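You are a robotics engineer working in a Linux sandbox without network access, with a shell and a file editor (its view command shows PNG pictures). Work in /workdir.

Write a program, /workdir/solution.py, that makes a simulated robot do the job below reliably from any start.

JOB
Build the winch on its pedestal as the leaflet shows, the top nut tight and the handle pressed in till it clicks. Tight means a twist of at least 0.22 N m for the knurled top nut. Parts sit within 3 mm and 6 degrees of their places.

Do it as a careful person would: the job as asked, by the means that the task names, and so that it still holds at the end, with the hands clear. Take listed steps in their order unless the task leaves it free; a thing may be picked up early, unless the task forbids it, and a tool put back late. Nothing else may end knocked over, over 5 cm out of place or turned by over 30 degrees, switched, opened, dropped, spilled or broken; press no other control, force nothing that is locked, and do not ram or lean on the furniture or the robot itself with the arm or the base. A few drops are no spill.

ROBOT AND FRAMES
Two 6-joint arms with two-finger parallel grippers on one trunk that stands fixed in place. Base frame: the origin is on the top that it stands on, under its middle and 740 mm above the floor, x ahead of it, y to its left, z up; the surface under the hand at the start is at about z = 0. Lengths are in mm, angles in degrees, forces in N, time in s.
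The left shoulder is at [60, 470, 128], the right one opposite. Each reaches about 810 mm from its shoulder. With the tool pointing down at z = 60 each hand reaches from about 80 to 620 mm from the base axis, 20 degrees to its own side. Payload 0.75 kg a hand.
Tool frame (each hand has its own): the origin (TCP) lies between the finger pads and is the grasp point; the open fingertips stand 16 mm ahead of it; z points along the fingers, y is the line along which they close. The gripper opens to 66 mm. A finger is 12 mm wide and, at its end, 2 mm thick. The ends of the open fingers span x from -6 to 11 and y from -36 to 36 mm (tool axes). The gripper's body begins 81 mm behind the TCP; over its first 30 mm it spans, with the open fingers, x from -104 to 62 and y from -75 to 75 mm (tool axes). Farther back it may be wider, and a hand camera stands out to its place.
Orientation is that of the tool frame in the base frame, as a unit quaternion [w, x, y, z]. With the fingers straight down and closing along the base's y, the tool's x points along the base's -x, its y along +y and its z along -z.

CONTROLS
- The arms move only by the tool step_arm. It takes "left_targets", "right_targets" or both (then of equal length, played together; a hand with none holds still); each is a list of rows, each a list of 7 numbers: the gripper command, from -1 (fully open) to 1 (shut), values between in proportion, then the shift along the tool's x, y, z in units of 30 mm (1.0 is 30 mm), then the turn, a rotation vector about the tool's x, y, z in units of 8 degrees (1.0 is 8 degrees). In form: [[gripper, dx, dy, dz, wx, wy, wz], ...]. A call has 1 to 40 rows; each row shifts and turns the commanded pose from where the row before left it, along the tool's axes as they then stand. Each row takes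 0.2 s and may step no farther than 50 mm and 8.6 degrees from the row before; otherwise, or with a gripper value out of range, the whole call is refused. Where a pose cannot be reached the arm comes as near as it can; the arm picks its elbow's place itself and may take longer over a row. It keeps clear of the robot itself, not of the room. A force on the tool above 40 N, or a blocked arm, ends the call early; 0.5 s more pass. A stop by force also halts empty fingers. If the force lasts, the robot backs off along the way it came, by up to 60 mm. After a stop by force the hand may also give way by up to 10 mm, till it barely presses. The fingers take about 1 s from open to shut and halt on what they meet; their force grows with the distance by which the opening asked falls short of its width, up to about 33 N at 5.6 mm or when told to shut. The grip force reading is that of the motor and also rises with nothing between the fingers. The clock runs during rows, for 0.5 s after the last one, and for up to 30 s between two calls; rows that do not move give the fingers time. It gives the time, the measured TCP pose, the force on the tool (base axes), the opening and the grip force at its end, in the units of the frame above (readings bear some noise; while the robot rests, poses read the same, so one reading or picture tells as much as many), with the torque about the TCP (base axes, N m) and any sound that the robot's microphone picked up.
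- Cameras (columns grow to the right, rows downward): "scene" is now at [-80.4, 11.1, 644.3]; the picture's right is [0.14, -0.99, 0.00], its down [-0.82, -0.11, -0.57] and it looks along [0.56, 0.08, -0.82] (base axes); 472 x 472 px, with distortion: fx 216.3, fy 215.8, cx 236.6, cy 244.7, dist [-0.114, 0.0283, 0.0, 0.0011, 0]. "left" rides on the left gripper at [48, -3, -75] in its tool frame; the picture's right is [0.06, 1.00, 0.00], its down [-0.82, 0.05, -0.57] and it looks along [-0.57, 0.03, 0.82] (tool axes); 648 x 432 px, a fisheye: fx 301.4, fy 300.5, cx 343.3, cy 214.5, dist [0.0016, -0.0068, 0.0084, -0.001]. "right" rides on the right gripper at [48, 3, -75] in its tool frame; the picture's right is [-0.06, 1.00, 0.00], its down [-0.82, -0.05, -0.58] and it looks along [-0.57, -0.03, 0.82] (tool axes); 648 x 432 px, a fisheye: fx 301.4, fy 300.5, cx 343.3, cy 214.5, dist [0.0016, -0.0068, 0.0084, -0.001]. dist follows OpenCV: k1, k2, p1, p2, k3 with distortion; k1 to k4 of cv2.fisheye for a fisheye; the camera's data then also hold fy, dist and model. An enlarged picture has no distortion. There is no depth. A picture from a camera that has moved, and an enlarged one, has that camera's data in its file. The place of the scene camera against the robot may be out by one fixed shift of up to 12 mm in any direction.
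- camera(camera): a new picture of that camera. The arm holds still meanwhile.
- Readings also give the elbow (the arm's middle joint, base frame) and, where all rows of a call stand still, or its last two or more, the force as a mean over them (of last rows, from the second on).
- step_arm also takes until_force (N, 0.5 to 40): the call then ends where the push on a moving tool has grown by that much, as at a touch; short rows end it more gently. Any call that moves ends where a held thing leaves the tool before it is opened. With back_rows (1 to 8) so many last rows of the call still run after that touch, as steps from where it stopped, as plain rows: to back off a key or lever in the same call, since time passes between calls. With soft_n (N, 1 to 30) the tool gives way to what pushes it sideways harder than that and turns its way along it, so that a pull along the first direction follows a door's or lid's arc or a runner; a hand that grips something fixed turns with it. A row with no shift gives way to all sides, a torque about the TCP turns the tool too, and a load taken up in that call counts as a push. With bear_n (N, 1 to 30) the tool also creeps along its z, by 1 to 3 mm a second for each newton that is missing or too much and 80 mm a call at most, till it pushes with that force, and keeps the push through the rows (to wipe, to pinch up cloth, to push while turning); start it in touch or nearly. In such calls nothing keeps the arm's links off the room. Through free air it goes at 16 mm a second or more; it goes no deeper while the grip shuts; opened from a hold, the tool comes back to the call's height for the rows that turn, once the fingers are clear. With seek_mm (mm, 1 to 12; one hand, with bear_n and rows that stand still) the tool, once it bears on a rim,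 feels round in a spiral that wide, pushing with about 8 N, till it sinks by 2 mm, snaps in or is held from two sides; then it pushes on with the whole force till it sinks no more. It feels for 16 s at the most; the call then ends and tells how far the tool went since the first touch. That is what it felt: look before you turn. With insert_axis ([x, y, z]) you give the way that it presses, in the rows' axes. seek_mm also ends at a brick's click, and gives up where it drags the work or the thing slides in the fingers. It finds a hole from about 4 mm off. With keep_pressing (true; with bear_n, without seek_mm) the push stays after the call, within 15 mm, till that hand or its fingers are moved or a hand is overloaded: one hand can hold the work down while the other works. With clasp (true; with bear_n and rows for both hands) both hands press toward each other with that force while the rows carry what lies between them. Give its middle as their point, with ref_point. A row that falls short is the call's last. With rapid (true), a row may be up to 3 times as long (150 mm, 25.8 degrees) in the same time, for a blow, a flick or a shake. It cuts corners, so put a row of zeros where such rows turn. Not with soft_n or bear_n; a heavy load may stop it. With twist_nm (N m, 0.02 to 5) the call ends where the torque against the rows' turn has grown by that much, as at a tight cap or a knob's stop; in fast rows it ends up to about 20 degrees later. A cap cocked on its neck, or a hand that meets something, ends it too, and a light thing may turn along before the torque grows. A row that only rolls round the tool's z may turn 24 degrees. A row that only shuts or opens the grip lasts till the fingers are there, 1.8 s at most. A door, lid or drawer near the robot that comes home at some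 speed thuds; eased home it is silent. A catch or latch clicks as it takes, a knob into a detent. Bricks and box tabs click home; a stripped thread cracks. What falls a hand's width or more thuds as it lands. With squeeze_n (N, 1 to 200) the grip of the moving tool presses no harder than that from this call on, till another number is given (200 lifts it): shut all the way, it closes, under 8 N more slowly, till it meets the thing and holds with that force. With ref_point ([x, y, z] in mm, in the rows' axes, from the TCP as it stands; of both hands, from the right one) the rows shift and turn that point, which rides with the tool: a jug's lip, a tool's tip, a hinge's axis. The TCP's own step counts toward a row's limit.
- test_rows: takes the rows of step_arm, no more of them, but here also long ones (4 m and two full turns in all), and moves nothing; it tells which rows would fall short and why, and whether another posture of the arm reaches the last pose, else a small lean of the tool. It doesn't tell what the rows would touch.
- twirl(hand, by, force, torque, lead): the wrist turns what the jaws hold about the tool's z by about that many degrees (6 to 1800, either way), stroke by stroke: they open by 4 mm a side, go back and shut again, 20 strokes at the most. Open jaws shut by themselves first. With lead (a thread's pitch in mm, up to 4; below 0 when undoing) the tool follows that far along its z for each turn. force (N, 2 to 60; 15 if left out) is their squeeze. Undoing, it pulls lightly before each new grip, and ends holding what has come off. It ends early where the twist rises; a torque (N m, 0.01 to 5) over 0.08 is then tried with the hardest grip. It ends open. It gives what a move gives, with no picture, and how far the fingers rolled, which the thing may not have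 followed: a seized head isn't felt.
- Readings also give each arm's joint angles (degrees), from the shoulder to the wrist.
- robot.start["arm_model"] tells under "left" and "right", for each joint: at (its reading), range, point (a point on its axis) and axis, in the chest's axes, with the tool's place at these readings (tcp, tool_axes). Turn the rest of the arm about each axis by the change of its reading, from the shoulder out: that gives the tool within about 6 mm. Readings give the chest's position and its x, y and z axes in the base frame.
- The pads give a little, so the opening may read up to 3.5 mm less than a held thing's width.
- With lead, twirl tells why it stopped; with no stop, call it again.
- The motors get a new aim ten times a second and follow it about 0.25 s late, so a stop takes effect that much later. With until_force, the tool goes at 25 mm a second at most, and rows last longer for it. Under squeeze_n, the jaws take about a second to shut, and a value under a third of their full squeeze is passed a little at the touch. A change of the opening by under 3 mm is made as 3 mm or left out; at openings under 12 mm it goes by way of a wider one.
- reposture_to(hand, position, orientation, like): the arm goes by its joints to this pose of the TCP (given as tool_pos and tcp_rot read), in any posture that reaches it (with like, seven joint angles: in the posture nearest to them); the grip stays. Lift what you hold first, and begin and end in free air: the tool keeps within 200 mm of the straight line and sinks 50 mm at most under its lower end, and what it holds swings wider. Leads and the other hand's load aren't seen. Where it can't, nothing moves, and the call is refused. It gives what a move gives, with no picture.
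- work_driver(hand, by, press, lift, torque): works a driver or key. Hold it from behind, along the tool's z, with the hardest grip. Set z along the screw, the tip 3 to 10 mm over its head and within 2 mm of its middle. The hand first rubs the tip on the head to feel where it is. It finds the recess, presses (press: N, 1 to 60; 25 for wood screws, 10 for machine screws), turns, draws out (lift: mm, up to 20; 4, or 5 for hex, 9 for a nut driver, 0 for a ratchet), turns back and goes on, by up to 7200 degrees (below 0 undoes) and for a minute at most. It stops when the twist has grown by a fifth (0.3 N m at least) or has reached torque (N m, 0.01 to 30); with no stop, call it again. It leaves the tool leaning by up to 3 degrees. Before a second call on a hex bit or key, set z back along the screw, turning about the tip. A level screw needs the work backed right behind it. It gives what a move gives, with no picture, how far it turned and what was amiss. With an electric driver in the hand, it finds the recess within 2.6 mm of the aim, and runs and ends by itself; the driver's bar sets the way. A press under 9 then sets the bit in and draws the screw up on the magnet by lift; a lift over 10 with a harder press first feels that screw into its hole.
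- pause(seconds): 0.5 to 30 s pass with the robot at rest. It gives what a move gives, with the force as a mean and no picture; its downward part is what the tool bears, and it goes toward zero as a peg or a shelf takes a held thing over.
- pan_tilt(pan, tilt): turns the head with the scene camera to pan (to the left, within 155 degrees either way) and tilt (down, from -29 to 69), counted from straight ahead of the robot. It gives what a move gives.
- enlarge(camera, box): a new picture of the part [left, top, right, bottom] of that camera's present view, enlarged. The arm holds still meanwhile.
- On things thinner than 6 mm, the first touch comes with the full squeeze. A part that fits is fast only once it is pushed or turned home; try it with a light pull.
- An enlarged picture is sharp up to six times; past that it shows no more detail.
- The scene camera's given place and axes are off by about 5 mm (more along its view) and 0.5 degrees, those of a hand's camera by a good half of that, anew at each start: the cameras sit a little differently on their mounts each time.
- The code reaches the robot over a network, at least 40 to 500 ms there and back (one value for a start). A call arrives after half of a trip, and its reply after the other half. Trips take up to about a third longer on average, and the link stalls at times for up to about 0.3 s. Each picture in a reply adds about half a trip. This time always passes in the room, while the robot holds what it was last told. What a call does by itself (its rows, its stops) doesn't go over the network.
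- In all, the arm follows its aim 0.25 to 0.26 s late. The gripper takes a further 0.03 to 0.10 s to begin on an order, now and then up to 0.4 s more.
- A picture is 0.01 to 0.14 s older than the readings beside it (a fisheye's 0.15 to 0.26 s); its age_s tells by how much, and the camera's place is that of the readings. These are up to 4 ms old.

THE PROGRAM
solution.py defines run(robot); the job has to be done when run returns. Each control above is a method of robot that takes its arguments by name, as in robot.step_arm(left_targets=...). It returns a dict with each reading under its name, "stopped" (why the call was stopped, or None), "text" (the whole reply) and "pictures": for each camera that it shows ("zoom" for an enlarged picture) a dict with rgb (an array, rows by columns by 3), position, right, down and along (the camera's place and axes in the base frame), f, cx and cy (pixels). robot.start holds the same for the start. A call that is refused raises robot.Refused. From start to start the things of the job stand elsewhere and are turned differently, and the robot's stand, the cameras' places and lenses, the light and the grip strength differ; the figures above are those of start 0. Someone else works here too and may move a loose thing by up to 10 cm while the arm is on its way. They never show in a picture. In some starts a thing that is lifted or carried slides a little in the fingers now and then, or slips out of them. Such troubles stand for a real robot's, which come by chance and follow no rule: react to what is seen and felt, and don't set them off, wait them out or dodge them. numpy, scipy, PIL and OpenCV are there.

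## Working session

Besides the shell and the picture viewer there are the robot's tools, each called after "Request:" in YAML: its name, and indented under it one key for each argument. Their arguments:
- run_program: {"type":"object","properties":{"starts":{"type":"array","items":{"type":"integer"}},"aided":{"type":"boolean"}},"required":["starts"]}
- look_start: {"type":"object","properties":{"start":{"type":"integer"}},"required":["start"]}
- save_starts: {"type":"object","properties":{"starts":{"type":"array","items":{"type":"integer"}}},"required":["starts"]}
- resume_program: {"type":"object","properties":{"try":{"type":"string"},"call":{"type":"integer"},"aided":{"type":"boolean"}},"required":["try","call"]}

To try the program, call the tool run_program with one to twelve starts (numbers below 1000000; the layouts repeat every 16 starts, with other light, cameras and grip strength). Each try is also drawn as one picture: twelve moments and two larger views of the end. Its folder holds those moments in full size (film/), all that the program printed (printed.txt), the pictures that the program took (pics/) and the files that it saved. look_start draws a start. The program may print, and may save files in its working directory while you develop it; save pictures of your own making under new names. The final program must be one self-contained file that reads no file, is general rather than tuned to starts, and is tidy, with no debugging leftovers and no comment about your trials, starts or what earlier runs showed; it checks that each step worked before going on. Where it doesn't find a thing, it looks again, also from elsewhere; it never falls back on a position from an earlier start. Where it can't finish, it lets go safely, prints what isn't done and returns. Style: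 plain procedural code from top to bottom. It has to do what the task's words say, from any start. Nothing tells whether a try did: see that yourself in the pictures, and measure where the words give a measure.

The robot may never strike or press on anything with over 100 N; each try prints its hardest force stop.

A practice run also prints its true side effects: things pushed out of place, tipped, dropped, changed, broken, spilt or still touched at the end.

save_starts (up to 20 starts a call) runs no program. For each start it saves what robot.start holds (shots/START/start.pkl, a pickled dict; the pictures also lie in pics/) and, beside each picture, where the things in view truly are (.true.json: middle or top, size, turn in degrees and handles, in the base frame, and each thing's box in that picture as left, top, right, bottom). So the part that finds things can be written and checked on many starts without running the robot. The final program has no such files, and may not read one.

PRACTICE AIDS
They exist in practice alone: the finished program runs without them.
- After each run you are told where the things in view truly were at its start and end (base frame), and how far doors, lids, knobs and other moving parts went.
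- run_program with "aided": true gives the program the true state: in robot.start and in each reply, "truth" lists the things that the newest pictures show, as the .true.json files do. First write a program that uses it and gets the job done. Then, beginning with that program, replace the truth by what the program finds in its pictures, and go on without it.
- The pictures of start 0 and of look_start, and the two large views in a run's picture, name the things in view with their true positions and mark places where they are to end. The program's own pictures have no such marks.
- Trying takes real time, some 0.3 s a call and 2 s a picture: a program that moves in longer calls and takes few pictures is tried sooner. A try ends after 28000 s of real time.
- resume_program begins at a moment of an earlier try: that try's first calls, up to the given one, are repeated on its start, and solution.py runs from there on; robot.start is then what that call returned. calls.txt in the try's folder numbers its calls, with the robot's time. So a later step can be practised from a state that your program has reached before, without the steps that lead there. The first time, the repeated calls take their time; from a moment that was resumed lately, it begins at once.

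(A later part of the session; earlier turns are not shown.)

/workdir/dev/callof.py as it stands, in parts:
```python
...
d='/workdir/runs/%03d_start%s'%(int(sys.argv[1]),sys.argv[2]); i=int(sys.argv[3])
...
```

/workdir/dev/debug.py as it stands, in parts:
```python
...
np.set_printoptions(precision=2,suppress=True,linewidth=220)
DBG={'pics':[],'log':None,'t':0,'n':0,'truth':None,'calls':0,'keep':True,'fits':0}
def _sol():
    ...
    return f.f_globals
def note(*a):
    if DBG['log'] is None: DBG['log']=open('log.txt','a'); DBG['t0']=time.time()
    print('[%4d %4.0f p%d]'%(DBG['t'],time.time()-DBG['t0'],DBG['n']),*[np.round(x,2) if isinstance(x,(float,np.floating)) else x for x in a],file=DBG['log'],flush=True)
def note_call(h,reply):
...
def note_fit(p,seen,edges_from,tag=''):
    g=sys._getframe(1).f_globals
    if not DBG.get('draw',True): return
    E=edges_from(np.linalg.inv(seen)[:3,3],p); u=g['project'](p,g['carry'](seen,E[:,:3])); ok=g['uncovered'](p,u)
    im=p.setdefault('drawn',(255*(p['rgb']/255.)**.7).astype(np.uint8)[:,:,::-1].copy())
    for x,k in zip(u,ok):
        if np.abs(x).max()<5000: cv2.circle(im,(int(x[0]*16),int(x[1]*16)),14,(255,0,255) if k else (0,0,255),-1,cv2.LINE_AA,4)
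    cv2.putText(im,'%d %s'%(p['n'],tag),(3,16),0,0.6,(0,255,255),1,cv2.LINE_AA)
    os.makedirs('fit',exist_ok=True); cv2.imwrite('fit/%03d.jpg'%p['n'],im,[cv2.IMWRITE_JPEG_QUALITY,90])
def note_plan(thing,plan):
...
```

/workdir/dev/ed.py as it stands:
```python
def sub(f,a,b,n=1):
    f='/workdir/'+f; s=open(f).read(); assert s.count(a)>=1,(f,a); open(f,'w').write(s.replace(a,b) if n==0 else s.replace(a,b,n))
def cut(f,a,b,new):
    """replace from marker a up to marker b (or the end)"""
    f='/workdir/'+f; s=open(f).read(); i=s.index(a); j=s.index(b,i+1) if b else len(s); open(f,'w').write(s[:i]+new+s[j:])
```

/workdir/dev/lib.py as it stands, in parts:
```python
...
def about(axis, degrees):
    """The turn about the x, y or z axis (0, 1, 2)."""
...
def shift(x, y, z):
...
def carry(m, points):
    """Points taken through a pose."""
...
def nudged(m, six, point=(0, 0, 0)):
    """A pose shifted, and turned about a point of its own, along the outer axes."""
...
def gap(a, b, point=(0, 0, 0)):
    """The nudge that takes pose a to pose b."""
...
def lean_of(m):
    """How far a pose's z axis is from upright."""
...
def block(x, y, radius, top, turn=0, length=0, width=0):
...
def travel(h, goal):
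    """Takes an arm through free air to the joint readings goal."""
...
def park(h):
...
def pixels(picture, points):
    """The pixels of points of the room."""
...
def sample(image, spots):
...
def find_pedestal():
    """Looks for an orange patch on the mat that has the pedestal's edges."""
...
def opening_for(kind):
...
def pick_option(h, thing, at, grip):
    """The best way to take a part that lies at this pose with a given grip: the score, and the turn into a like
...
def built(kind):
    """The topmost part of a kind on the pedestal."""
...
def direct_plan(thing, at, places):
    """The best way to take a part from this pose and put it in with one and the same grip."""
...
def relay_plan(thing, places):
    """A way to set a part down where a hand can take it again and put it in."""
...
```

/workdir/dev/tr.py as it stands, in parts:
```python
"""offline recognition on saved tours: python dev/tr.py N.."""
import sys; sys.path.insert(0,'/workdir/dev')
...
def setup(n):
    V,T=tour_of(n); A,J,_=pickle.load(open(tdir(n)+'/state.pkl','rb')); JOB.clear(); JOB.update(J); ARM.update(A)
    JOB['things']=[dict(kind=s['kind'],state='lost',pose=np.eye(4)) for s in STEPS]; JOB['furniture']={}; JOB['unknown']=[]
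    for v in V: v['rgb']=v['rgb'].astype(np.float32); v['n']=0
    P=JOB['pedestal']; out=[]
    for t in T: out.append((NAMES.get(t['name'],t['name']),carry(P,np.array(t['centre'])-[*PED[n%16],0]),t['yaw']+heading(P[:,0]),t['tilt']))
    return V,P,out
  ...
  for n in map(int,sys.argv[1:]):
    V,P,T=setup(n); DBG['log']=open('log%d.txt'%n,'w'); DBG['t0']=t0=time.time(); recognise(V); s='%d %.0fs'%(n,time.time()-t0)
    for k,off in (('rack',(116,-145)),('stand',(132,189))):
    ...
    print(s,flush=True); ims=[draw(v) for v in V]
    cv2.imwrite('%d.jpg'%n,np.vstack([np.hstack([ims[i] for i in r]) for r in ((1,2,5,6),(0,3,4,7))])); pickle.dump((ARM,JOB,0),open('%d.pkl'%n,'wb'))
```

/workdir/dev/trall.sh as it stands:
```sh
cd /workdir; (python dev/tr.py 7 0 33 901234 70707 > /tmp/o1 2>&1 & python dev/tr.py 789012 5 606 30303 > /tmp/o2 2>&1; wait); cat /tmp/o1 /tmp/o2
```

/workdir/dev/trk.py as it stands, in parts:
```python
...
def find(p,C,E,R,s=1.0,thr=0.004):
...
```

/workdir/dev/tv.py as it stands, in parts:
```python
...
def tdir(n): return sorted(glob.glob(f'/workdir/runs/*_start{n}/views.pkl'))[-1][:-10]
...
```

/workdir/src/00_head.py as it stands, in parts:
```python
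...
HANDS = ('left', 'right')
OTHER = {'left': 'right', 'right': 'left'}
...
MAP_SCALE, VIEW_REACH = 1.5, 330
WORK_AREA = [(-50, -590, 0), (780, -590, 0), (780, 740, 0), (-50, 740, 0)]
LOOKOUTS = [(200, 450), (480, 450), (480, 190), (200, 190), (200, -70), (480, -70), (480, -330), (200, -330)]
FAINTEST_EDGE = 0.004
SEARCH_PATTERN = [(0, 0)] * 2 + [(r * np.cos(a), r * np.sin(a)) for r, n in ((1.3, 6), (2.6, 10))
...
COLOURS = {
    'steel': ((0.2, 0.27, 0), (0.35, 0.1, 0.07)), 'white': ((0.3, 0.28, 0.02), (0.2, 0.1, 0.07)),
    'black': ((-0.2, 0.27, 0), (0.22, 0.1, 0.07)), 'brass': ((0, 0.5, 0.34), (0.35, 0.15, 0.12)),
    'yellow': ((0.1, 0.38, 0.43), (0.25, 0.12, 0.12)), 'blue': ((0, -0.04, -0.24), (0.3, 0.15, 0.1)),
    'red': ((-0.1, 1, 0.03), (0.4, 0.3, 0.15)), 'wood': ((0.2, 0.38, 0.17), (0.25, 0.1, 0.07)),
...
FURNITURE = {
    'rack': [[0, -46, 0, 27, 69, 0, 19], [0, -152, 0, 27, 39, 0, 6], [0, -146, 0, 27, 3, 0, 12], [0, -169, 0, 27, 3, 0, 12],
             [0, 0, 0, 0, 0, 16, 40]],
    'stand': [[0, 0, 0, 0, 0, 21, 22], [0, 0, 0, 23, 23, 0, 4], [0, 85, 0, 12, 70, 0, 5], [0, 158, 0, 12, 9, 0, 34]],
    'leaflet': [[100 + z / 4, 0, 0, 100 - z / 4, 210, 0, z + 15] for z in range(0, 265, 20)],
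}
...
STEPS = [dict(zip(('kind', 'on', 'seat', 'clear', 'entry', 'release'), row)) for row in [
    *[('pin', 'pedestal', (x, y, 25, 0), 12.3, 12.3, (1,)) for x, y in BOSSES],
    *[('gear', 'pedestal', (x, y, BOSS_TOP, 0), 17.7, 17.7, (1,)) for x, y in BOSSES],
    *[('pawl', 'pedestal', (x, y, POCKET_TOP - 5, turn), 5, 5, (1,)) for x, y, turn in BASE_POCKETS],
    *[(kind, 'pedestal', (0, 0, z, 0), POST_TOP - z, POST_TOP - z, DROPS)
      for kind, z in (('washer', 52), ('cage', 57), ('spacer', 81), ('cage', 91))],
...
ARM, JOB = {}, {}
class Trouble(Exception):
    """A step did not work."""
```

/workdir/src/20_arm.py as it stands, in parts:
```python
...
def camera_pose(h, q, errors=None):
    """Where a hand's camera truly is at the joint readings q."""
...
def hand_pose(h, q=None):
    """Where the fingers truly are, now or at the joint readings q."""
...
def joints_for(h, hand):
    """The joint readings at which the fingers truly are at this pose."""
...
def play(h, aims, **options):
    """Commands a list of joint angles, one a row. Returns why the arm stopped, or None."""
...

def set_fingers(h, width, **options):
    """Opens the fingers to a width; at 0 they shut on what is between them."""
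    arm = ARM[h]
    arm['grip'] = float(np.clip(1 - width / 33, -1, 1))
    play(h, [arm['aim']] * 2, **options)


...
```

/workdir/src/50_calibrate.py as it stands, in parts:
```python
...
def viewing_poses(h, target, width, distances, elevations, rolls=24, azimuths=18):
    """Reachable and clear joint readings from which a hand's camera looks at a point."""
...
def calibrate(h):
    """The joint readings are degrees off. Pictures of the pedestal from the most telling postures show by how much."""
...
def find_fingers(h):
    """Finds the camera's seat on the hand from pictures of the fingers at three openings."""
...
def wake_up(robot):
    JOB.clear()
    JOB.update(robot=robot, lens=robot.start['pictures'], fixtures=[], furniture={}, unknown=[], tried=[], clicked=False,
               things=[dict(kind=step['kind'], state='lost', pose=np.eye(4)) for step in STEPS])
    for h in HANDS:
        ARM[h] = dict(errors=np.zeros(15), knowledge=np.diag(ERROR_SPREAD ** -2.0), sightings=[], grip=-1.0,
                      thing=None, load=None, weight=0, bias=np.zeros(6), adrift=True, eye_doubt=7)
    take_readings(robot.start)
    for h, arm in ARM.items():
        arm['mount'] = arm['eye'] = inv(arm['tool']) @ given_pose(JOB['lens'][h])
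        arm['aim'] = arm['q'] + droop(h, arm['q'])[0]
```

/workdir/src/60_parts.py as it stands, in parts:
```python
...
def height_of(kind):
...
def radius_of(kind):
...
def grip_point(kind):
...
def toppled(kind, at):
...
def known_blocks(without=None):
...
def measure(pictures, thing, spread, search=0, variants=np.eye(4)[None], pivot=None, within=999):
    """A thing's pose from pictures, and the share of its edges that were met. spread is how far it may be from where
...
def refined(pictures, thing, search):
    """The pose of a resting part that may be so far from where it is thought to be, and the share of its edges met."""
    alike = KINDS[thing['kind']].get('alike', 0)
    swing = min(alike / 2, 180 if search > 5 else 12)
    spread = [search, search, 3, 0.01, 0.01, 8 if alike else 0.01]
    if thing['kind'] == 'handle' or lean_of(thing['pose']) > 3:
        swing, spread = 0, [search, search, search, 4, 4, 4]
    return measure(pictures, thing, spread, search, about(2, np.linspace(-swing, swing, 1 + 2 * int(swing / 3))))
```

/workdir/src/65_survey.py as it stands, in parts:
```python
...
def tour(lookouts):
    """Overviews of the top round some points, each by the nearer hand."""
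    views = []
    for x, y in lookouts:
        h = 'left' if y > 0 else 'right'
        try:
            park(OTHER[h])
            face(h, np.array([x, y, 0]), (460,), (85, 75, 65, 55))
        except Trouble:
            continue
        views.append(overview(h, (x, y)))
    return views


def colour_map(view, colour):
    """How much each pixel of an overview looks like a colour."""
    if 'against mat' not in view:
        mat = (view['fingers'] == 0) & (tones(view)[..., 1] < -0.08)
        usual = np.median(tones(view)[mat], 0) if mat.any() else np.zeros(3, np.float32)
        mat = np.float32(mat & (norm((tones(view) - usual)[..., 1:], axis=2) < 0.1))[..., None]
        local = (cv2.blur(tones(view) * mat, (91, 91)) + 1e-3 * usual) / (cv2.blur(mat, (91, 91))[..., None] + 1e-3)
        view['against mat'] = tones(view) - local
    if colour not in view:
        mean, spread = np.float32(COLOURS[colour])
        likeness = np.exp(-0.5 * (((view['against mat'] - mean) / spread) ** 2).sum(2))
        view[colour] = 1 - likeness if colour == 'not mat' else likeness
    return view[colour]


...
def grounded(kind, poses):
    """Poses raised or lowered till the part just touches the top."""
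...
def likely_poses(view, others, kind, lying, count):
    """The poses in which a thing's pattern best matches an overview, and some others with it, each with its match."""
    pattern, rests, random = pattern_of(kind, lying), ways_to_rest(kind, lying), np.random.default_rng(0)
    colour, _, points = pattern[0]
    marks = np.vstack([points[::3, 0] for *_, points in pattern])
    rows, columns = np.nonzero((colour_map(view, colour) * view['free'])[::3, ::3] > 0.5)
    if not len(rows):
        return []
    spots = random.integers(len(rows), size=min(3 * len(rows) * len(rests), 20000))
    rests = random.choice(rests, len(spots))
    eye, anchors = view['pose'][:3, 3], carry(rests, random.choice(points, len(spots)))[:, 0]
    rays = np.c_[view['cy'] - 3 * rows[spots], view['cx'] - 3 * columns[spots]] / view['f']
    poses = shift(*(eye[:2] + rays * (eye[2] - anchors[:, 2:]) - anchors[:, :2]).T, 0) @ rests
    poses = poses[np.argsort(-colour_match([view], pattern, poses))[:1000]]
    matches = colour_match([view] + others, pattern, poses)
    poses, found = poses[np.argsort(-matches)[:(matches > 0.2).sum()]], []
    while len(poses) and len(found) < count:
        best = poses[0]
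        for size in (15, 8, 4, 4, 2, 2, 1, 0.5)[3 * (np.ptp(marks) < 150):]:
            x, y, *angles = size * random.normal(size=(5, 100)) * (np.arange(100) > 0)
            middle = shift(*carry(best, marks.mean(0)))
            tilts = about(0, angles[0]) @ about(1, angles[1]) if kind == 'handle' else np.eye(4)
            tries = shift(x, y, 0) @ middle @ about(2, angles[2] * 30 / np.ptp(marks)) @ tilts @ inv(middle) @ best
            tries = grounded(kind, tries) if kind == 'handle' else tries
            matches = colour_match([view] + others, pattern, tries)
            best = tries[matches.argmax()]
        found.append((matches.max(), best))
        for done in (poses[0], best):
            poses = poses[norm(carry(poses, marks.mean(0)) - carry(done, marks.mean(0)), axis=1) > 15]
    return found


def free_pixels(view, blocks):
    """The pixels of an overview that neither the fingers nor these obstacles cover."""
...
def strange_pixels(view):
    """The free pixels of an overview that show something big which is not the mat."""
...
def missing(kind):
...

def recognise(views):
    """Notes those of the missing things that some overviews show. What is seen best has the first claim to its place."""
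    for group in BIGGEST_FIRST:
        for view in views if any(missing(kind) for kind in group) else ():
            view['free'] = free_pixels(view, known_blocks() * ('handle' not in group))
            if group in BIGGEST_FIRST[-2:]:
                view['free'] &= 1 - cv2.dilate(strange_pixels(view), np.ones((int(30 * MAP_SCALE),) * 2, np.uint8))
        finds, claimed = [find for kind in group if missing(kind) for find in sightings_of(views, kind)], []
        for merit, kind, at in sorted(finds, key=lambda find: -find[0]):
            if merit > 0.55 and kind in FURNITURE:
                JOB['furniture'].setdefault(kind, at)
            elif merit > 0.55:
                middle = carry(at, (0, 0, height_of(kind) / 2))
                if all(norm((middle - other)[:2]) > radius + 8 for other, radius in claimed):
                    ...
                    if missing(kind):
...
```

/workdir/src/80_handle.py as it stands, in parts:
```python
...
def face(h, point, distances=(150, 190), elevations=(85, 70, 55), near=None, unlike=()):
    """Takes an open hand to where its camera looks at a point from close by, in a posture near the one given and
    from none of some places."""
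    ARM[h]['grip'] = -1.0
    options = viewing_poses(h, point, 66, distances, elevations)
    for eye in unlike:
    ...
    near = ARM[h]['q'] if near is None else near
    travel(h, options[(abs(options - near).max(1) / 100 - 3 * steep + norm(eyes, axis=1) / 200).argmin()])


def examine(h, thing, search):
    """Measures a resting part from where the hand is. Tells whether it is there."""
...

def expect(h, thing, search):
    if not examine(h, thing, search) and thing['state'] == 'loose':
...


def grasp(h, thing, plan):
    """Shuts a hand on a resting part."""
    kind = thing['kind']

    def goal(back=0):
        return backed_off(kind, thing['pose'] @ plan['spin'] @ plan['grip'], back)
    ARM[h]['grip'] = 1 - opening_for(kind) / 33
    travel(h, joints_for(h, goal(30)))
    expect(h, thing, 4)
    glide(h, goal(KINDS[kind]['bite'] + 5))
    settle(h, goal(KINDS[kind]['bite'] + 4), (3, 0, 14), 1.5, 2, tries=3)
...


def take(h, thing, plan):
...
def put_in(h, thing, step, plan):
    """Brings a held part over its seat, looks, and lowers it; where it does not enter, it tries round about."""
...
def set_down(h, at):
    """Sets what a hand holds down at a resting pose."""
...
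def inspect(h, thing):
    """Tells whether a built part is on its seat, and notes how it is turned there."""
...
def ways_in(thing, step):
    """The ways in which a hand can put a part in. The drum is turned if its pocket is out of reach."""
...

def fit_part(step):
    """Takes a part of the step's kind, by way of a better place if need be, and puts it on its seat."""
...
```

```bash
cd /workdir && for a in "7 feeder" "901234 ring" "70707 drum" "606 drum" "5 handle" "70707 handle" "30303 handle"; do set -- $a; echo $a; grep "guess $2" /tmp/tr/log$1.txt | cut -c15-100 | head -6; done; python /tmp/cr.py 7,556,-206,50 901234,95,115,50 70707,400,172,90 5,380,75,130
```

```text
7 feeder
 guess feeder [174.62   2.25  -0.24] 0.0 0.45 0.54
 guess feeder [173.26   2.43  -0.28] 0.0 0.45 0.54
 guess feeder [362.61   5.04  -0.24] 0.0 0.44 0.69
 guess feeder [ 556.4  -206.45    0.39] 0.0 0.43 0.7
 guess feeder [362.64   5.2   -0.08] 0.0 0.41 0.62
 guess feeder [ 536.49 -234.85   -0.59] 0.0 0.4 0.33
901234 ring
 guess ring [ 96.15 110.2   -0.04] 0.0 0.28 0.84
70707 drum
 guess drum [401.59 172.08  -0.55] 0.0 0.58 0.64
 guess drum [401.59 172.05  -0.53] 0.0 0.58 0.64
 guess drum [416.89 230.52  -0.44] 0.0 0.52 0.28
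 guess drum [408.83 228.44   0.2 ] 0.0 0.51 0.25
 guess drum [356.98 226.07  -0.9 ] 0.0 0.5 0.25
 guess drum [378.8  222.29  -0.18] 0.0 0.45 0.27
606 drum
 guess drum [349.7  124.49  -0.2 ] 0.0 0.46 0.21
 guess drum [349.71 124.5   -0.22] 0.0 0.46 0.2
 guess drum [342.93  98.97   0.71] 0.0 0.44 0.21
 guess drum [330.98  96.05  -0.8 ] 0.0 0.44 0.23
 guess drum [364.09 187.86   0.52] 0.0 0.43 0.62
 guess drum [320.55 235.65  -0.55] 0.0 0.43 0.32
5 handle
 guess handle [475.91  69.65  -1.65] 4.09 0.63 0.52
 guess handle [462.49  80.01  -3.52] 5.03 0.61 0.4
 guess handle [470.97  87.31   0.78] 14.1 0.56 0.36
 guess handle [361.46 237.84   2.09] 4.59 0.54 0.38
 guess handle [365.45 236.53   0.9 ] 5.97 0.54 0.3
 guess handle [475.14 117.96 122.29] 163.18 0.48 0.39
70707 handle
 guess handle [510.83 190.35   1.11] 10.33 0.79 0.48
 guess handle [507.83 189.     0.76] 14.4 0.78 0.35
 guess handle [513.42 193.31   2.94] 7.73 0.76 0.45
 guess handle [514.95 188.84  -0.37] 3.82 0.76 0.66
 guess handle [565.86  36.56  17.93] 26.83 0.45 0.31
 guess handle [ 569.25 -248.43   18.08] 100.91 0.45 0.23
30303 handle
 guess handle [503.59 195.4    2.28] 4.98 0.79 0.53
 guess handle [502.78 191.22   2.05] 11.65 0.78 0.51
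 guess handle [506.72 193.53   1.98] 6.68 0.77 0.64
 guess handle [502.75 187.82   2.32] 12.45 0.77 0.41
 guess handle [ 747.48 -183.16    1.06] 31.68 0.48 0.19
 guess handle [ 738.99 -169.7    -4.74] 20.38 0.45 0.27
```

View /workdir/v/a.png

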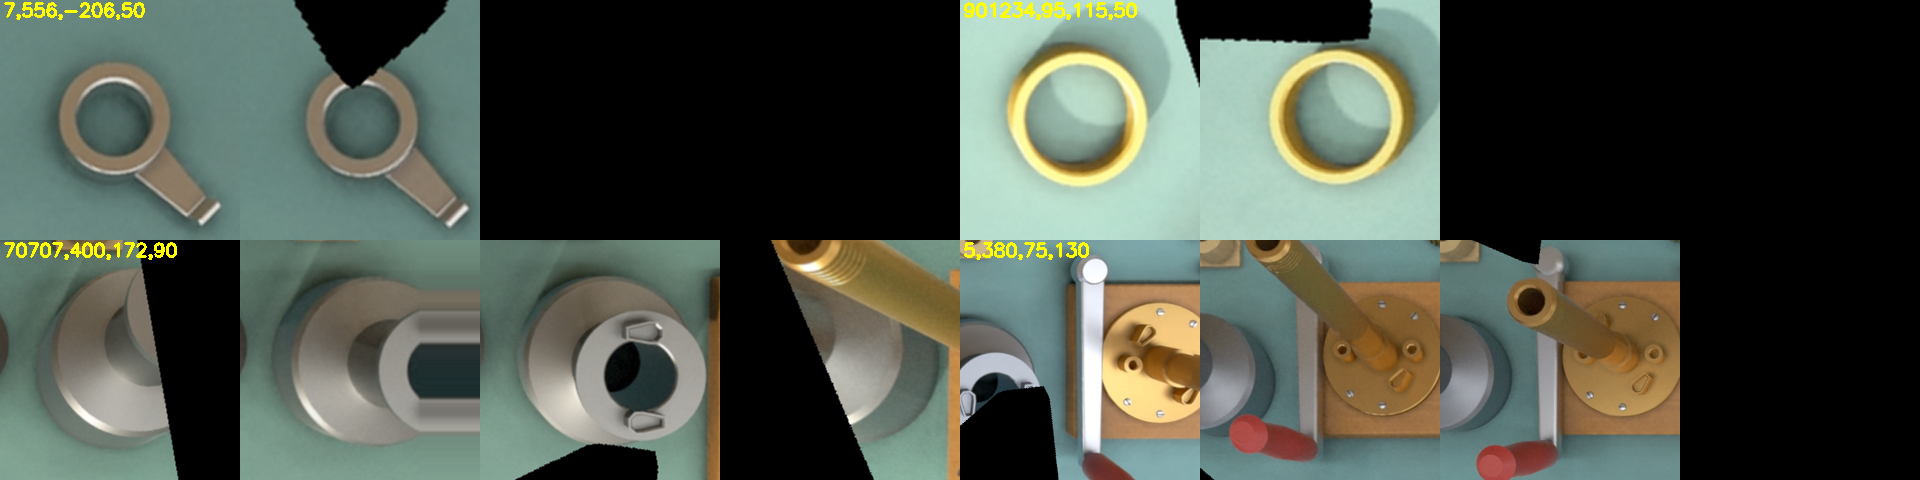

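```bash
cd /workdir && python - <<'E'
import sys; sys.path.insert(0,'dev')
from ed import *
f='src/00_head.py'
sub(f,"'steel': ((0.2, 0.27, 0), (0.35, 0.1, 0.07))","'steel': ((0.2, 0.29, 0.02), (0.35, 0.11, 0.09))")
sub(f,"'yellow': ((0.1, 0.38, 0.43), (0.25, 0.12, 0.12))","'yellow': ((0.1, 0.33, 0.39), (0.25, 0.13, 0.13))")
f='src/65_survey.py'
sub(f,"1 - likeness if colour == 'not mat' else likeness","1 - likeness if colour == 'not mat' else 1 - (1 - likeness) ** 2")
sub(f,"[::3, ::3] > 0.5)","[::3, ::3] > 0.6)")
sub(f,'''            x, y, *angles = size * random.normal(size=(5, 100)) * (np.arange(100) > 0)
            middle = shift(*carry(best, marks.mean(0)))
            tilts = about(0, angles[0]) @ about(1, angles[1]) if kind == 'handle' else np.eye(4)
            tries = shift(x, y, 0) @ middle @ about(2, angles[2] * 30 / np.ptp(marks)) @ tilts @ inv(middle) @ best
            tries = grounded(kind, tries) if kind == 'handle' else tries
''','''            x, y, z, roll, pitch, turn = size * random.normal(size=(6, 100)) * (np.arange(100) > 0) / 2
            tries = shift(x, y, 0) @ nudged(best, np.zeros(6), marks.mean(0))
            tries = np.array([nudged(best, six, marks.mean(0)) for six in changes])
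''')
sub(f,'''            x, y, z, roll, pitch, turn = size * random.normal(size=(6, 100)) * (np.arange(100) > 0) / 2
            tries = shift(x, y, 0) @ nudged(best, np.zeros(6), marks.mean(0))
            tries = np.array([nudged(best, six, marks.mean(0)) for six in changes])
''','''            x, y, z, *angles = size * freedom[:, None] * random.normal(size=(6, 100)) * (np.arange(100) > 0)
            middle = shift(*carry(best, marks.mean(0)))
            tries = shift(x, y, z) @ middle @ about(0, angles[0]) @ about(1, angles[1]) @ about(2, angles[2]) @ inv(middle) @ best
''')
sub(f,'''    rows, columns = np.nonzero((colour_map''','''    freedom = np.array([1, 1, *[0.7 * (kind == 'handle')] * 3, 60 / np.ptp(marks)])
    rows, columns = np.nonzero((colour_map''')
sub(f,"(15, 8, 4, 4, 2, 2, 1, 0.5)[3 * (np.ptp(marks) < 150):]","(12, 8, 6, 4, 4, 3, 3, 2, 2, 1, 0.5)[6 * (np.ptp(marks) < 150):]")
E
python build.py; sh dev/trall.sh
```

```text
1976 lines
7 29s | L [228.  18.] 1 | missing  | H [[173.0, 255.0, 14.0], [111.0, 36.0, 15.0]] 90 0.89 | pin [ 606. -108.] d 7 yaw 150 m 0.85 lean 0 | med 2.4 low (0.71, 'washer')
0 26s | L [211.   3.] -1 | missing  | H [[304.0, 322.0, 19.0], [88.0, 394.0, 19.0]] 96 0.80 | med 1.0 low (0.63, 'spindle')
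33 28s | L [242.   7.] -2 | missing  | H [[82.0, 116.0, 21.0], [181.0, 320.0, 10.0]] 90 0.79 | med 0.8 low (0.65, 'washer')
901234 26s | stand OFF [-356.  766.] -91 | L [242.   4.] 0 | missing  | H [[131.0, 191.0, 7.0], [132.0, 384.0, 129.0]] 0 0.76 | med 1.8 low (0.66, 'nut')
70707 27s | stand OFF [127. 188.] 1 | L [195. -48.] 1 | missing  | H [[129.0, 191.0, 6.0], [129.0, 382.0, 129.0]] 0 0.76 | med 1.4 low (0.65, 'drum')
789012 28s | L [246. -19.] -1 | missing  | H [[-38.0, 316.0, 15.0], [-200.0, 158.0, 35.0]] 69 0.68 | med 2.0 low (0.68, 'handle')
5 27s | L [215.  -5.] 4 | missing  | H [[97.0, 73.0, 9.0], [-104.0, 73.0, 116.0]] 5 0.69 | med 2.0 low (0.61, 'washer')
606 28s | L [219.   1.] 0 | missing drum | H [[222.0, 262.0, 20.0], [110.0, 65.0, 22.0]] 89 0.81 | pin [503.  89.] d 5 yaw 175 m 0.69 lean 90 | ring [ 82. 167.] d 5 yaw -178 m 0.84 lean 0 | med 2.4 low (0.63, 'washer')
30303 26s | L [234.  36.] 0 | missing  | H [[127.0, 195.0, 11.0], [135.0, 381.0, 141.0]] 6 0.75 | med 1.3 low (0.68, 'washer')
```

```bash
cd /workdir && python - <<'E'
import sys; sys.path.insert(0,'dev')
from ed import *
f='src/00_head.py'
cut(f,"WORK_AREA =","FAINTEST_EDGE",'''WORK_AREA = [(-50, -570, 0), (780, -570, 0), (780, 700, 0), (-50, 700, 0)]
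LOOKOUTS = np.array([(x, y) for y, xs in zip((470, 200, -70, -340), [(140, 350, 560), (560, 350, 140)] * 2) for x in xs])
''')
f='src/65_survey.py'
sub(f,"def recognise(views):","def recognise(views, least):")
cut(f,"        for merit, kind, at in sorted(finds",None,'''        finds = [(merit - 0.15 * sum(kind == name and norm((at - place)[:2, 3]) < 8 for name, place in JOB['not there']), kind, at)
                 for merit, kind, at in finds]
        for merit, kind, at in sorted(finds, key=lambda find: -find[0]):
            if merit > least and kind in FURNITURE:
                JOB['furniture'].setdefault(kind, at)
            elif merit > least and missing(kind):
                middle = carry(at, (0, 0, height_of(kind) / 2))
                if all(norm((middle - other)[:2]) > radius + 8 for other, radius in claimed):
                    note('find', kind, middle, lean_of(at), merit)  #D
                    claimed.append((middle, max(radius_of(kind), 15 * toppled(kind, at))))
                    thing = next(thing for thing in JOB['things'] if thing['kind'] == kind and thing['state'] == 'lost')
                    thing.update(pose=at, state='loose')
                    thing['merit'] = merit  #D


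def strange_blocks(views):
    """Obstacles for the places where every overview that takes them in shows something big and unknown."""
    cells = np.array([(x, y, 0) for x in range(200, 780, 30) for y in range(-560, 700, 30)], float)
    seen = strange = 0
    for view in views:
        view['free'], spots = free_pixels(view, known_blocks()), pixels(view, cells[None])
        seen, strange = seen + sample(view['free'], spots)[0], strange + sample(strange_pixels(view), spots)[0]
    return [block(x, y, 25, 200) for x, y, _ in cells[(seen > 0) & (strange == seen)]]


def unsurveyed(height, far):
    """Obstacles for a top that has not been looked over: what lies on it, and what may stand beyond far."""
    return [block(300, 0, 5, height, 0, 600, 800), block(far + 250, 0, 5, 280, 0, 250, 800)]


def survey(first=()):
    """Looks for the parts that are missing: round some first points, all over the top, then from other places."""
    views = []
    for lookouts, least in [(first, 0.62), (LOOKOUTS, 0.6), (LOOKOUTS + (-70, 90), 0.55), (LOOKOUTS + (60, -90), 0.5)]:
        if len(lookouts) and any(thing['state'] == 'lost' for thing in JOB['things']):
            views += tour(lookouts)
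            recognise(views, least)
            note_views(views)  #D
    return views


''')
sub('src/50_calibrate.py',"unknown=[], tried=[], clicked=False,","unknown=[], tried=[], clicked=False,")
sub('src/50_calibrate.py',"    for h in HANDS:\n        ARM[h] = dict(","    JOB['not there'] = []\n    for h in HANDS:\n        ARM[h] = dict(")
f='src/60_parts.py'
cut(f,"    if thing['kind'] == 'handle' or lean_of(thing['pose']) > 3:",None,'''    variants = about(2, np.linspace(-swing, swing, 1 + 2 * int(swing / 3)))
    if thing['kind'] == 'handle' or lean_of(thing['pose']) > 3:
        rolls = np.arange(-24, 25, 4) if thing['kind'] == 'handle' and search > 5 else [0]
        variants, spread = shift(0, 0, 35) @ about(0, rolls) @ shift(0, 0, -35), [search, search, search, 4, 4, 4]
    return measure(pictures, thing, spread, search, variants)


''')
f='src/80_handle.py'
sub(f,'''    """Takes an open hand to where its camera looks at a point from close by, in a posture near the one given and
    from none of some places."""
    ARM[h]['grip'] = -1.0
''','''    """Takes a hand to where its camera looks at a point, in a posture near the one given and from none of some
    places, and opens it there."""
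''')
sub(f,'''norm(eyes, axis=1) / 200).argmin()])
''','''norm(eyes, axis=1) / 200).argmin()])
    set_fingers(h, 66)
''')
cut(f,"def expect(","def grasp(",'''def look_closely(h, thing, near):
    """Measures a loose part from close by, in a posture near the one given. Returns how far it had been misjudged."""
    kind, before, eyes = thing['kind'], thing['pose'], []
    park(OTHER[h])
    for attempt in range(2):
        face(h, carry(before, grip_point(kind)), (260, 320) if kind == 'handle' else (150, 190), near=near, unlike=eyes)
        if examine(h, thing, 10):
            return gap(before, thing['pose'], grip_point(kind))
        eyes.append(camera_pose(h, ARM[h]['q'])[:3, 3])
    thing['state'] = 'lost'
    JOB['not there'].append((kind, before))
    raise Trouble('the %s is not where it was' % kind)


''')
sub(f,'''    ARM[h]['grip'] = 1 - opening_for(kind) / 33
    travel(h, joints_for(h, goal(30)))
    expect(h, thing, 4)
''','''    set_fingers(h, opening_for(kind))
    travel(h, joints_for(h, goal(30)))
    if not examine(h, thing, 4) and thing['state'] == 'loose':
        raise Trouble('the %s is not under the hand' % kind)
''')
cut(f,"    park(OTHER[h])\n    face(h, carry(thing['pose'], grip_point(kind))","    grasp(h, thing, plan)\n    thing['pose'] =","")
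cut(f,"def fit_part(",None,'''def choose(step):
    """A loose part of the step's kind and the best plan for it: straight to its seat, or else to a better place."""
    loose = [thing for thing in JOB['things'] if thing['kind'] == step['kind'] and thing['state'] == 'loose']
    if not loose:
        raise Trouble('no %s is to be seen' % step['kind'])
    places = ways_in(loose[0], step)
    plans = [(direct_plan(thing, thing['pose'], places), thing) for thing in loose]
    if not any(plan for plan, _ in plans):
        plans = [(relay_plan(thing, places), thing) for thing in loose]
    if not any(plan for plan, _ in plans):
        raise Trouble('no way to bring the %s in' % step['kind'])
    return max((pair for pair in plans if pair[0]), key=lambda pair: pair[0]['score'])


def fit_part(step):
    """Takes a part of the step's kind, by way of a better place if need be, and puts it on its seat."""
    kind = step['kind']
    for attempt in range(8):
        plan, thing = choose(step)
        note_plan(thing, plan)  #D
        h = plan['hand']
        misjudged = look_closely(h, thing, joints_for(h, thing['pose'] @ plan['spin'] @ plan['grip']))
        if norm(misjudged[3:]) > 4 or norm(misjudged[:3]) > 4:
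            score, spin = pick_option(h, thing, thing['pose'], plan['grip'])
            if score < 0 or kind == 'handle' and attempt < 2:
                continue
            plan['spin'] = spin
        JOB['tried'].append(plan)
        take(h, thing, plan)
        if 'relay' in plan:
            set_down(h, plan['relay'])
            JOB['tried'].pop()
            continue
        put_in(h, thing, step, plan)
        if not inspect(h, thing):
            thing['state'] = 'lost'
            raise Trouble('the %s is not on its seat' % kind)
        return
    raise Trouble('no way to bring the %s in' % kind)


''')
sub('src/20_arm.py','''    arm['grip'] = float(np.clip(1 - width / 33, -1, 1))
    play(h, [arm['aim']] * 2, **options)
''','''    grip = float(np.clip(1 - width / 33, -1, 1))
    if grip != arm['grip']:
        arm['grip'] = grip
        play(h, [arm['aim']] * 2)
''')
sub('src/20_arm.py',"def set_fingers(h, width, **options):","def set_fingers(h, width):")
open('src/90_run.py','w').write('''def clear_hands():
    """Sets what a hand still holds back down, and draws both arms back."""
    for h in HANDS:
        if ARM[h]['thing']:
            park(OTHER[h])
            set_down(h, ARM[h]['thing']['pose'])
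    for h in sorted(HANDS, key=lambda h: -hand_pose(h)[2, 3]):
        park(h)


def persist(action, *arguments):
    """Does a step. After a mishap it clears the hands, looks for what is lost and tries again in another way."""
    JOB['tried'] = []
    for attempt in range(8):
        try:
            if attempt:
                clear_hands()
                lost = [thing['pose'][:2, 3] for thing in JOB['things'] if thing['state'] == 'lost']
                survey([lost[0] + aside for aside in ((0, 0), (70, 70), (-70, -70))] if lost else ())
            return action(*arguments)
        except (Trouble, JOB['robot'].Refused) as trouble:
            reason = str(trouble)
            note('TROUBLE', reason)  #D
            note_state('trouble')  #D
    raise Trouble(reason)


def get_ready():
    """Finds the pedestal, learns where the hands truly are, and finds the parts."""
    JOB['unknown'] = unsurveyed(190, 500)
    clear_hands()
    find_pedestal()
    JOB['unknown'] = unsurveyed(140, JOB['pedestal'][0, 3] + 190)
    for h in HANDS:
        for attempt in range(4):
            if find_fingers(h):
                break
            travel(h, viewing_poses(h, JOB['pedestal'][:3, 3], 66, (380,), (70,))[-attempt * 7])
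        calibrate(h)
        park(h)
    views = survey()
    JOB['unknown'] = strange_blocks(views) + JOB['unknown'][1:] * missing('leaflet')
    note('strange', len(JOB['unknown']), list(JOB['furniture']))  #D


def build(first=0):
    for number, step in enumerate(STEPS[first:], first):
        kind, JOB['done'] = step['kind'], number
        note_state('step%02d' % number)  #D
        if kind == 'deep jaw':
            persist(turn_to, built('drum'), 90)
        persist(fit_part, step)
        if kind in ('feeder', 'handle'):
            persist(turn_to, built(kind), step['seat'][3])
        if kind == 'nut':
            persist(tighten, built(kind))
    JOB['done'] = len(STEPS)


def run(robot):
    wake_up(robot)
    JOB['done'] = 0
    try:
        get_ready()
        build()
    except (Trouble, robot.Refused) as trouble:
        print('Not done: %s. Still to fit: %s.' % (trouble, ', '.join(step['kind'] for step in STEPS[JOB['done']:])))
    try:
        clear_hands()
    except (Trouble, robot.Refused) as trouble:
        print('The hands could not be cleared: %s.' % trouble)
    note_end()  #D
''')
open('dev/debug.py','a').write('''def note_views(views):
    pickle.dump(([{k:(x.round().astype(np.uint8) if k=='rgb' else x) for k,x in v.items() if k in('rgb','fingers','camera','pose','f','cx','cy')} for v in views],sys._getframe(1).f_globals['JOB']['robot'].start.get('truth')),open('views.pkl' if not os.path.exists('step00.pkl') else 'views_%d.pkl'%DBG['t'],'wb'))
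def note_state(name):
    g=sys._getframe(1).f_globals
    if name=='trouble': name+='%d'%DBG['t']
    note('STATE',name,'t=%.2f'%DBG['t'])
    pickle.dump(({h:dict(a,reply=None) for h,a in g['ARM'].items()},{k:v for k,v in g['JOB'].items() if k not in('robot','hook')},DBG['t']),open(name+'.pkl','wb'))
def note_end():
    note_state_g=sys._getframe(1).f_globals; J=note_state_g['JOB']
    note('END',J['done']); print('done',J['done'],'real %.0f s'%(time.time()-DBG['t0']),'troubles',DBG.get('troubles',[]))
''')
sub('dev/debug.py',"def note(*a):\n","def note(*a):\n    if a[0]=='TROUBLE': DBG.setdefault('troubles',[]).append('%d %s'%(DBG['t'],a[1][:50]))\n")
sub('dev/debug.py',"'keep':True","'keep':False")
sub('dev/debug.py',"cv2.putText(im,'%d %s'%(p['n'],tag)","if 'n' not in p: return\n    cv2.putText(im,'%d %s'%(p['n'],tag)")
sub('dev/debug.py',"    if not DBG.get('draw',True): return\n","    if not DBG.get('draw',True) or 'n' not in p: return\n")
sub('dev/tr.py',"recognise(V);","recognise(V,0.6);")
sub('dev/tr.py',"JOB['unknown']=[]","JOB['unknown']=[]; JOB['not there']=[]")
sub('dev/tr.py',"tdir(n)+'/state.pkl'","(glob.glob(tdir(n)+'/state.pkl')+glob.glob(tdir(n)+'/step00.pkl'))[0]")
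sub('dev/tr.py',"v['n']=0","v.pop('n',0)")
sub('dev/tr.py',"np.vstack([np.hstack([ims[i] for i in r]) for r in ((1,2,5,6),(0,3,4,7))])","np.vstack([np.hstack([ims[i%len(ims)] for i in r]) for r in (((1,2,5,6),(0,3,4,7)) if len(ims)==8 else ((2,3,8,9),(1,4,7,10),(0,5,6,11)))])")
E
python build.py; sh dev/trall.sh; df -h /workdir | tail -1; cat dev/callof.py
```

```text
2100 lines
7 28s | L [228.  18.] 1 | missing  | H [[173.0, 255.0, 13.0], [111.0, 36.0, 16.0]] 90 0.89 | pin [ 606. -108.] d 7 yaw 150 m 0.85 lean 0 | med 2.4 low (0.71, 'washer') strange 8
0 27s | L [211.   3.] -1 | missing  | H [[304.0, 322.0, 20.0], [88.0, 393.0, 18.0]] 98 0.80 | med 1.0 low (0.63, 'spindle') strange 9
33 29s | L [242.   7.] -2 | missing  | H [[87.0, 116.0, 12.0], [181.0, 323.0, 21.0]] 84 0.78 | med 1.0 low (0.65, 'washer') strange 6
901234 26s | L [242.   4.] 0 | missing  | H [[125.0, 192.0, 10.0], [151.0, 387.0, 125.0]] 13 0.69 | med 1.7 low (0.66, 'nut') strange 22
70707 28s | stand OFF [127. 188.] 1 | L [195. -48.] 1 | missing  | H [[129.0, 191.0, 6.0], [129.0, 382.0, 129.0]] 0 0.76 | med 1.4 low (0.65, 'drum') strange 8
789012 29s | L [246. -19.] -1 | missing  | H [[-36.0, 315.0, 35.0], [-200.0, 158.0, 23.0]] 80 0.77 | med 2.0 low (0.68, 'spindle') strange 6
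5 27s | L [215.  -5.] 4 | missing  | H [[97.0, 73.0, 9.0], [-104.0, 72.0, 116.0]] 5 0.69 | med 2.0 low (0.61, 'washer') strange 18
606 29s | L [219.   1.] 0 | missing drum | H [[222.0, 263.0, 19.0], [109.0, 65.0, 23.0]] 88 0.82 | pin [503.  89.] d 5 yaw -6 m 0.65 lean 90 | ring [ 82. 167.] d 5 yaw -178 m 0.84 lean 0 | med 2.1 low (0.63, 'washer') strange 13
30303 27s | stand OFF [128. 190.] -0 | L [234.  36.] 0 | missing  | H [[130.0, 190.0, 7.0], [131.0, 383.0, 128.0]] 0 0.80 | med 1.3 low (0.68, 'washer') strange 17
/dev/vda        252G  4.6G   77G   6% /
"""python dev/callof.py RUN START I: writes t/first and tells the call at which state I was saved"""
import sys,pickle,re
d='/workdir/runs/%03d_start%s'%(int(sys.argv[1]),sys.argv[2]); i=int(sys.argv[3])
t=pickle.load(open(d+'/state%d.pkl'%i,'rb'))[2]
open('/workdir/t/first','w').write('%d %s\n'%(i,d))
L=[l for l in open(d+'/calls.txt')]
print('t',t)
for l in L:
    m=re.search(r'([\d.]+) s',l)
    if m and t-1.5<float(m.group(1))<t+3: print(l.rstrip()[:120])
```

```bash
cd /workdir && ls && wc -l src/*.py
```

```text
build.py
dev
pics
runs
shots
solution.py
src
start0
t
v
   154 src/00_head.py
    69 src/10_geometry.py
   199 src/20_arm.py
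   158 src/30_paths.py
   199 src/40_vision.py
   153 src/50_calibrate.py
    39 src/55_pedestal.py
   221 src/60_parts.py
   248 src/65_survey.py
   197 src/70_plan.py
   389 src/80_handle.py
    72 src/90_run.py
  2098 total
```

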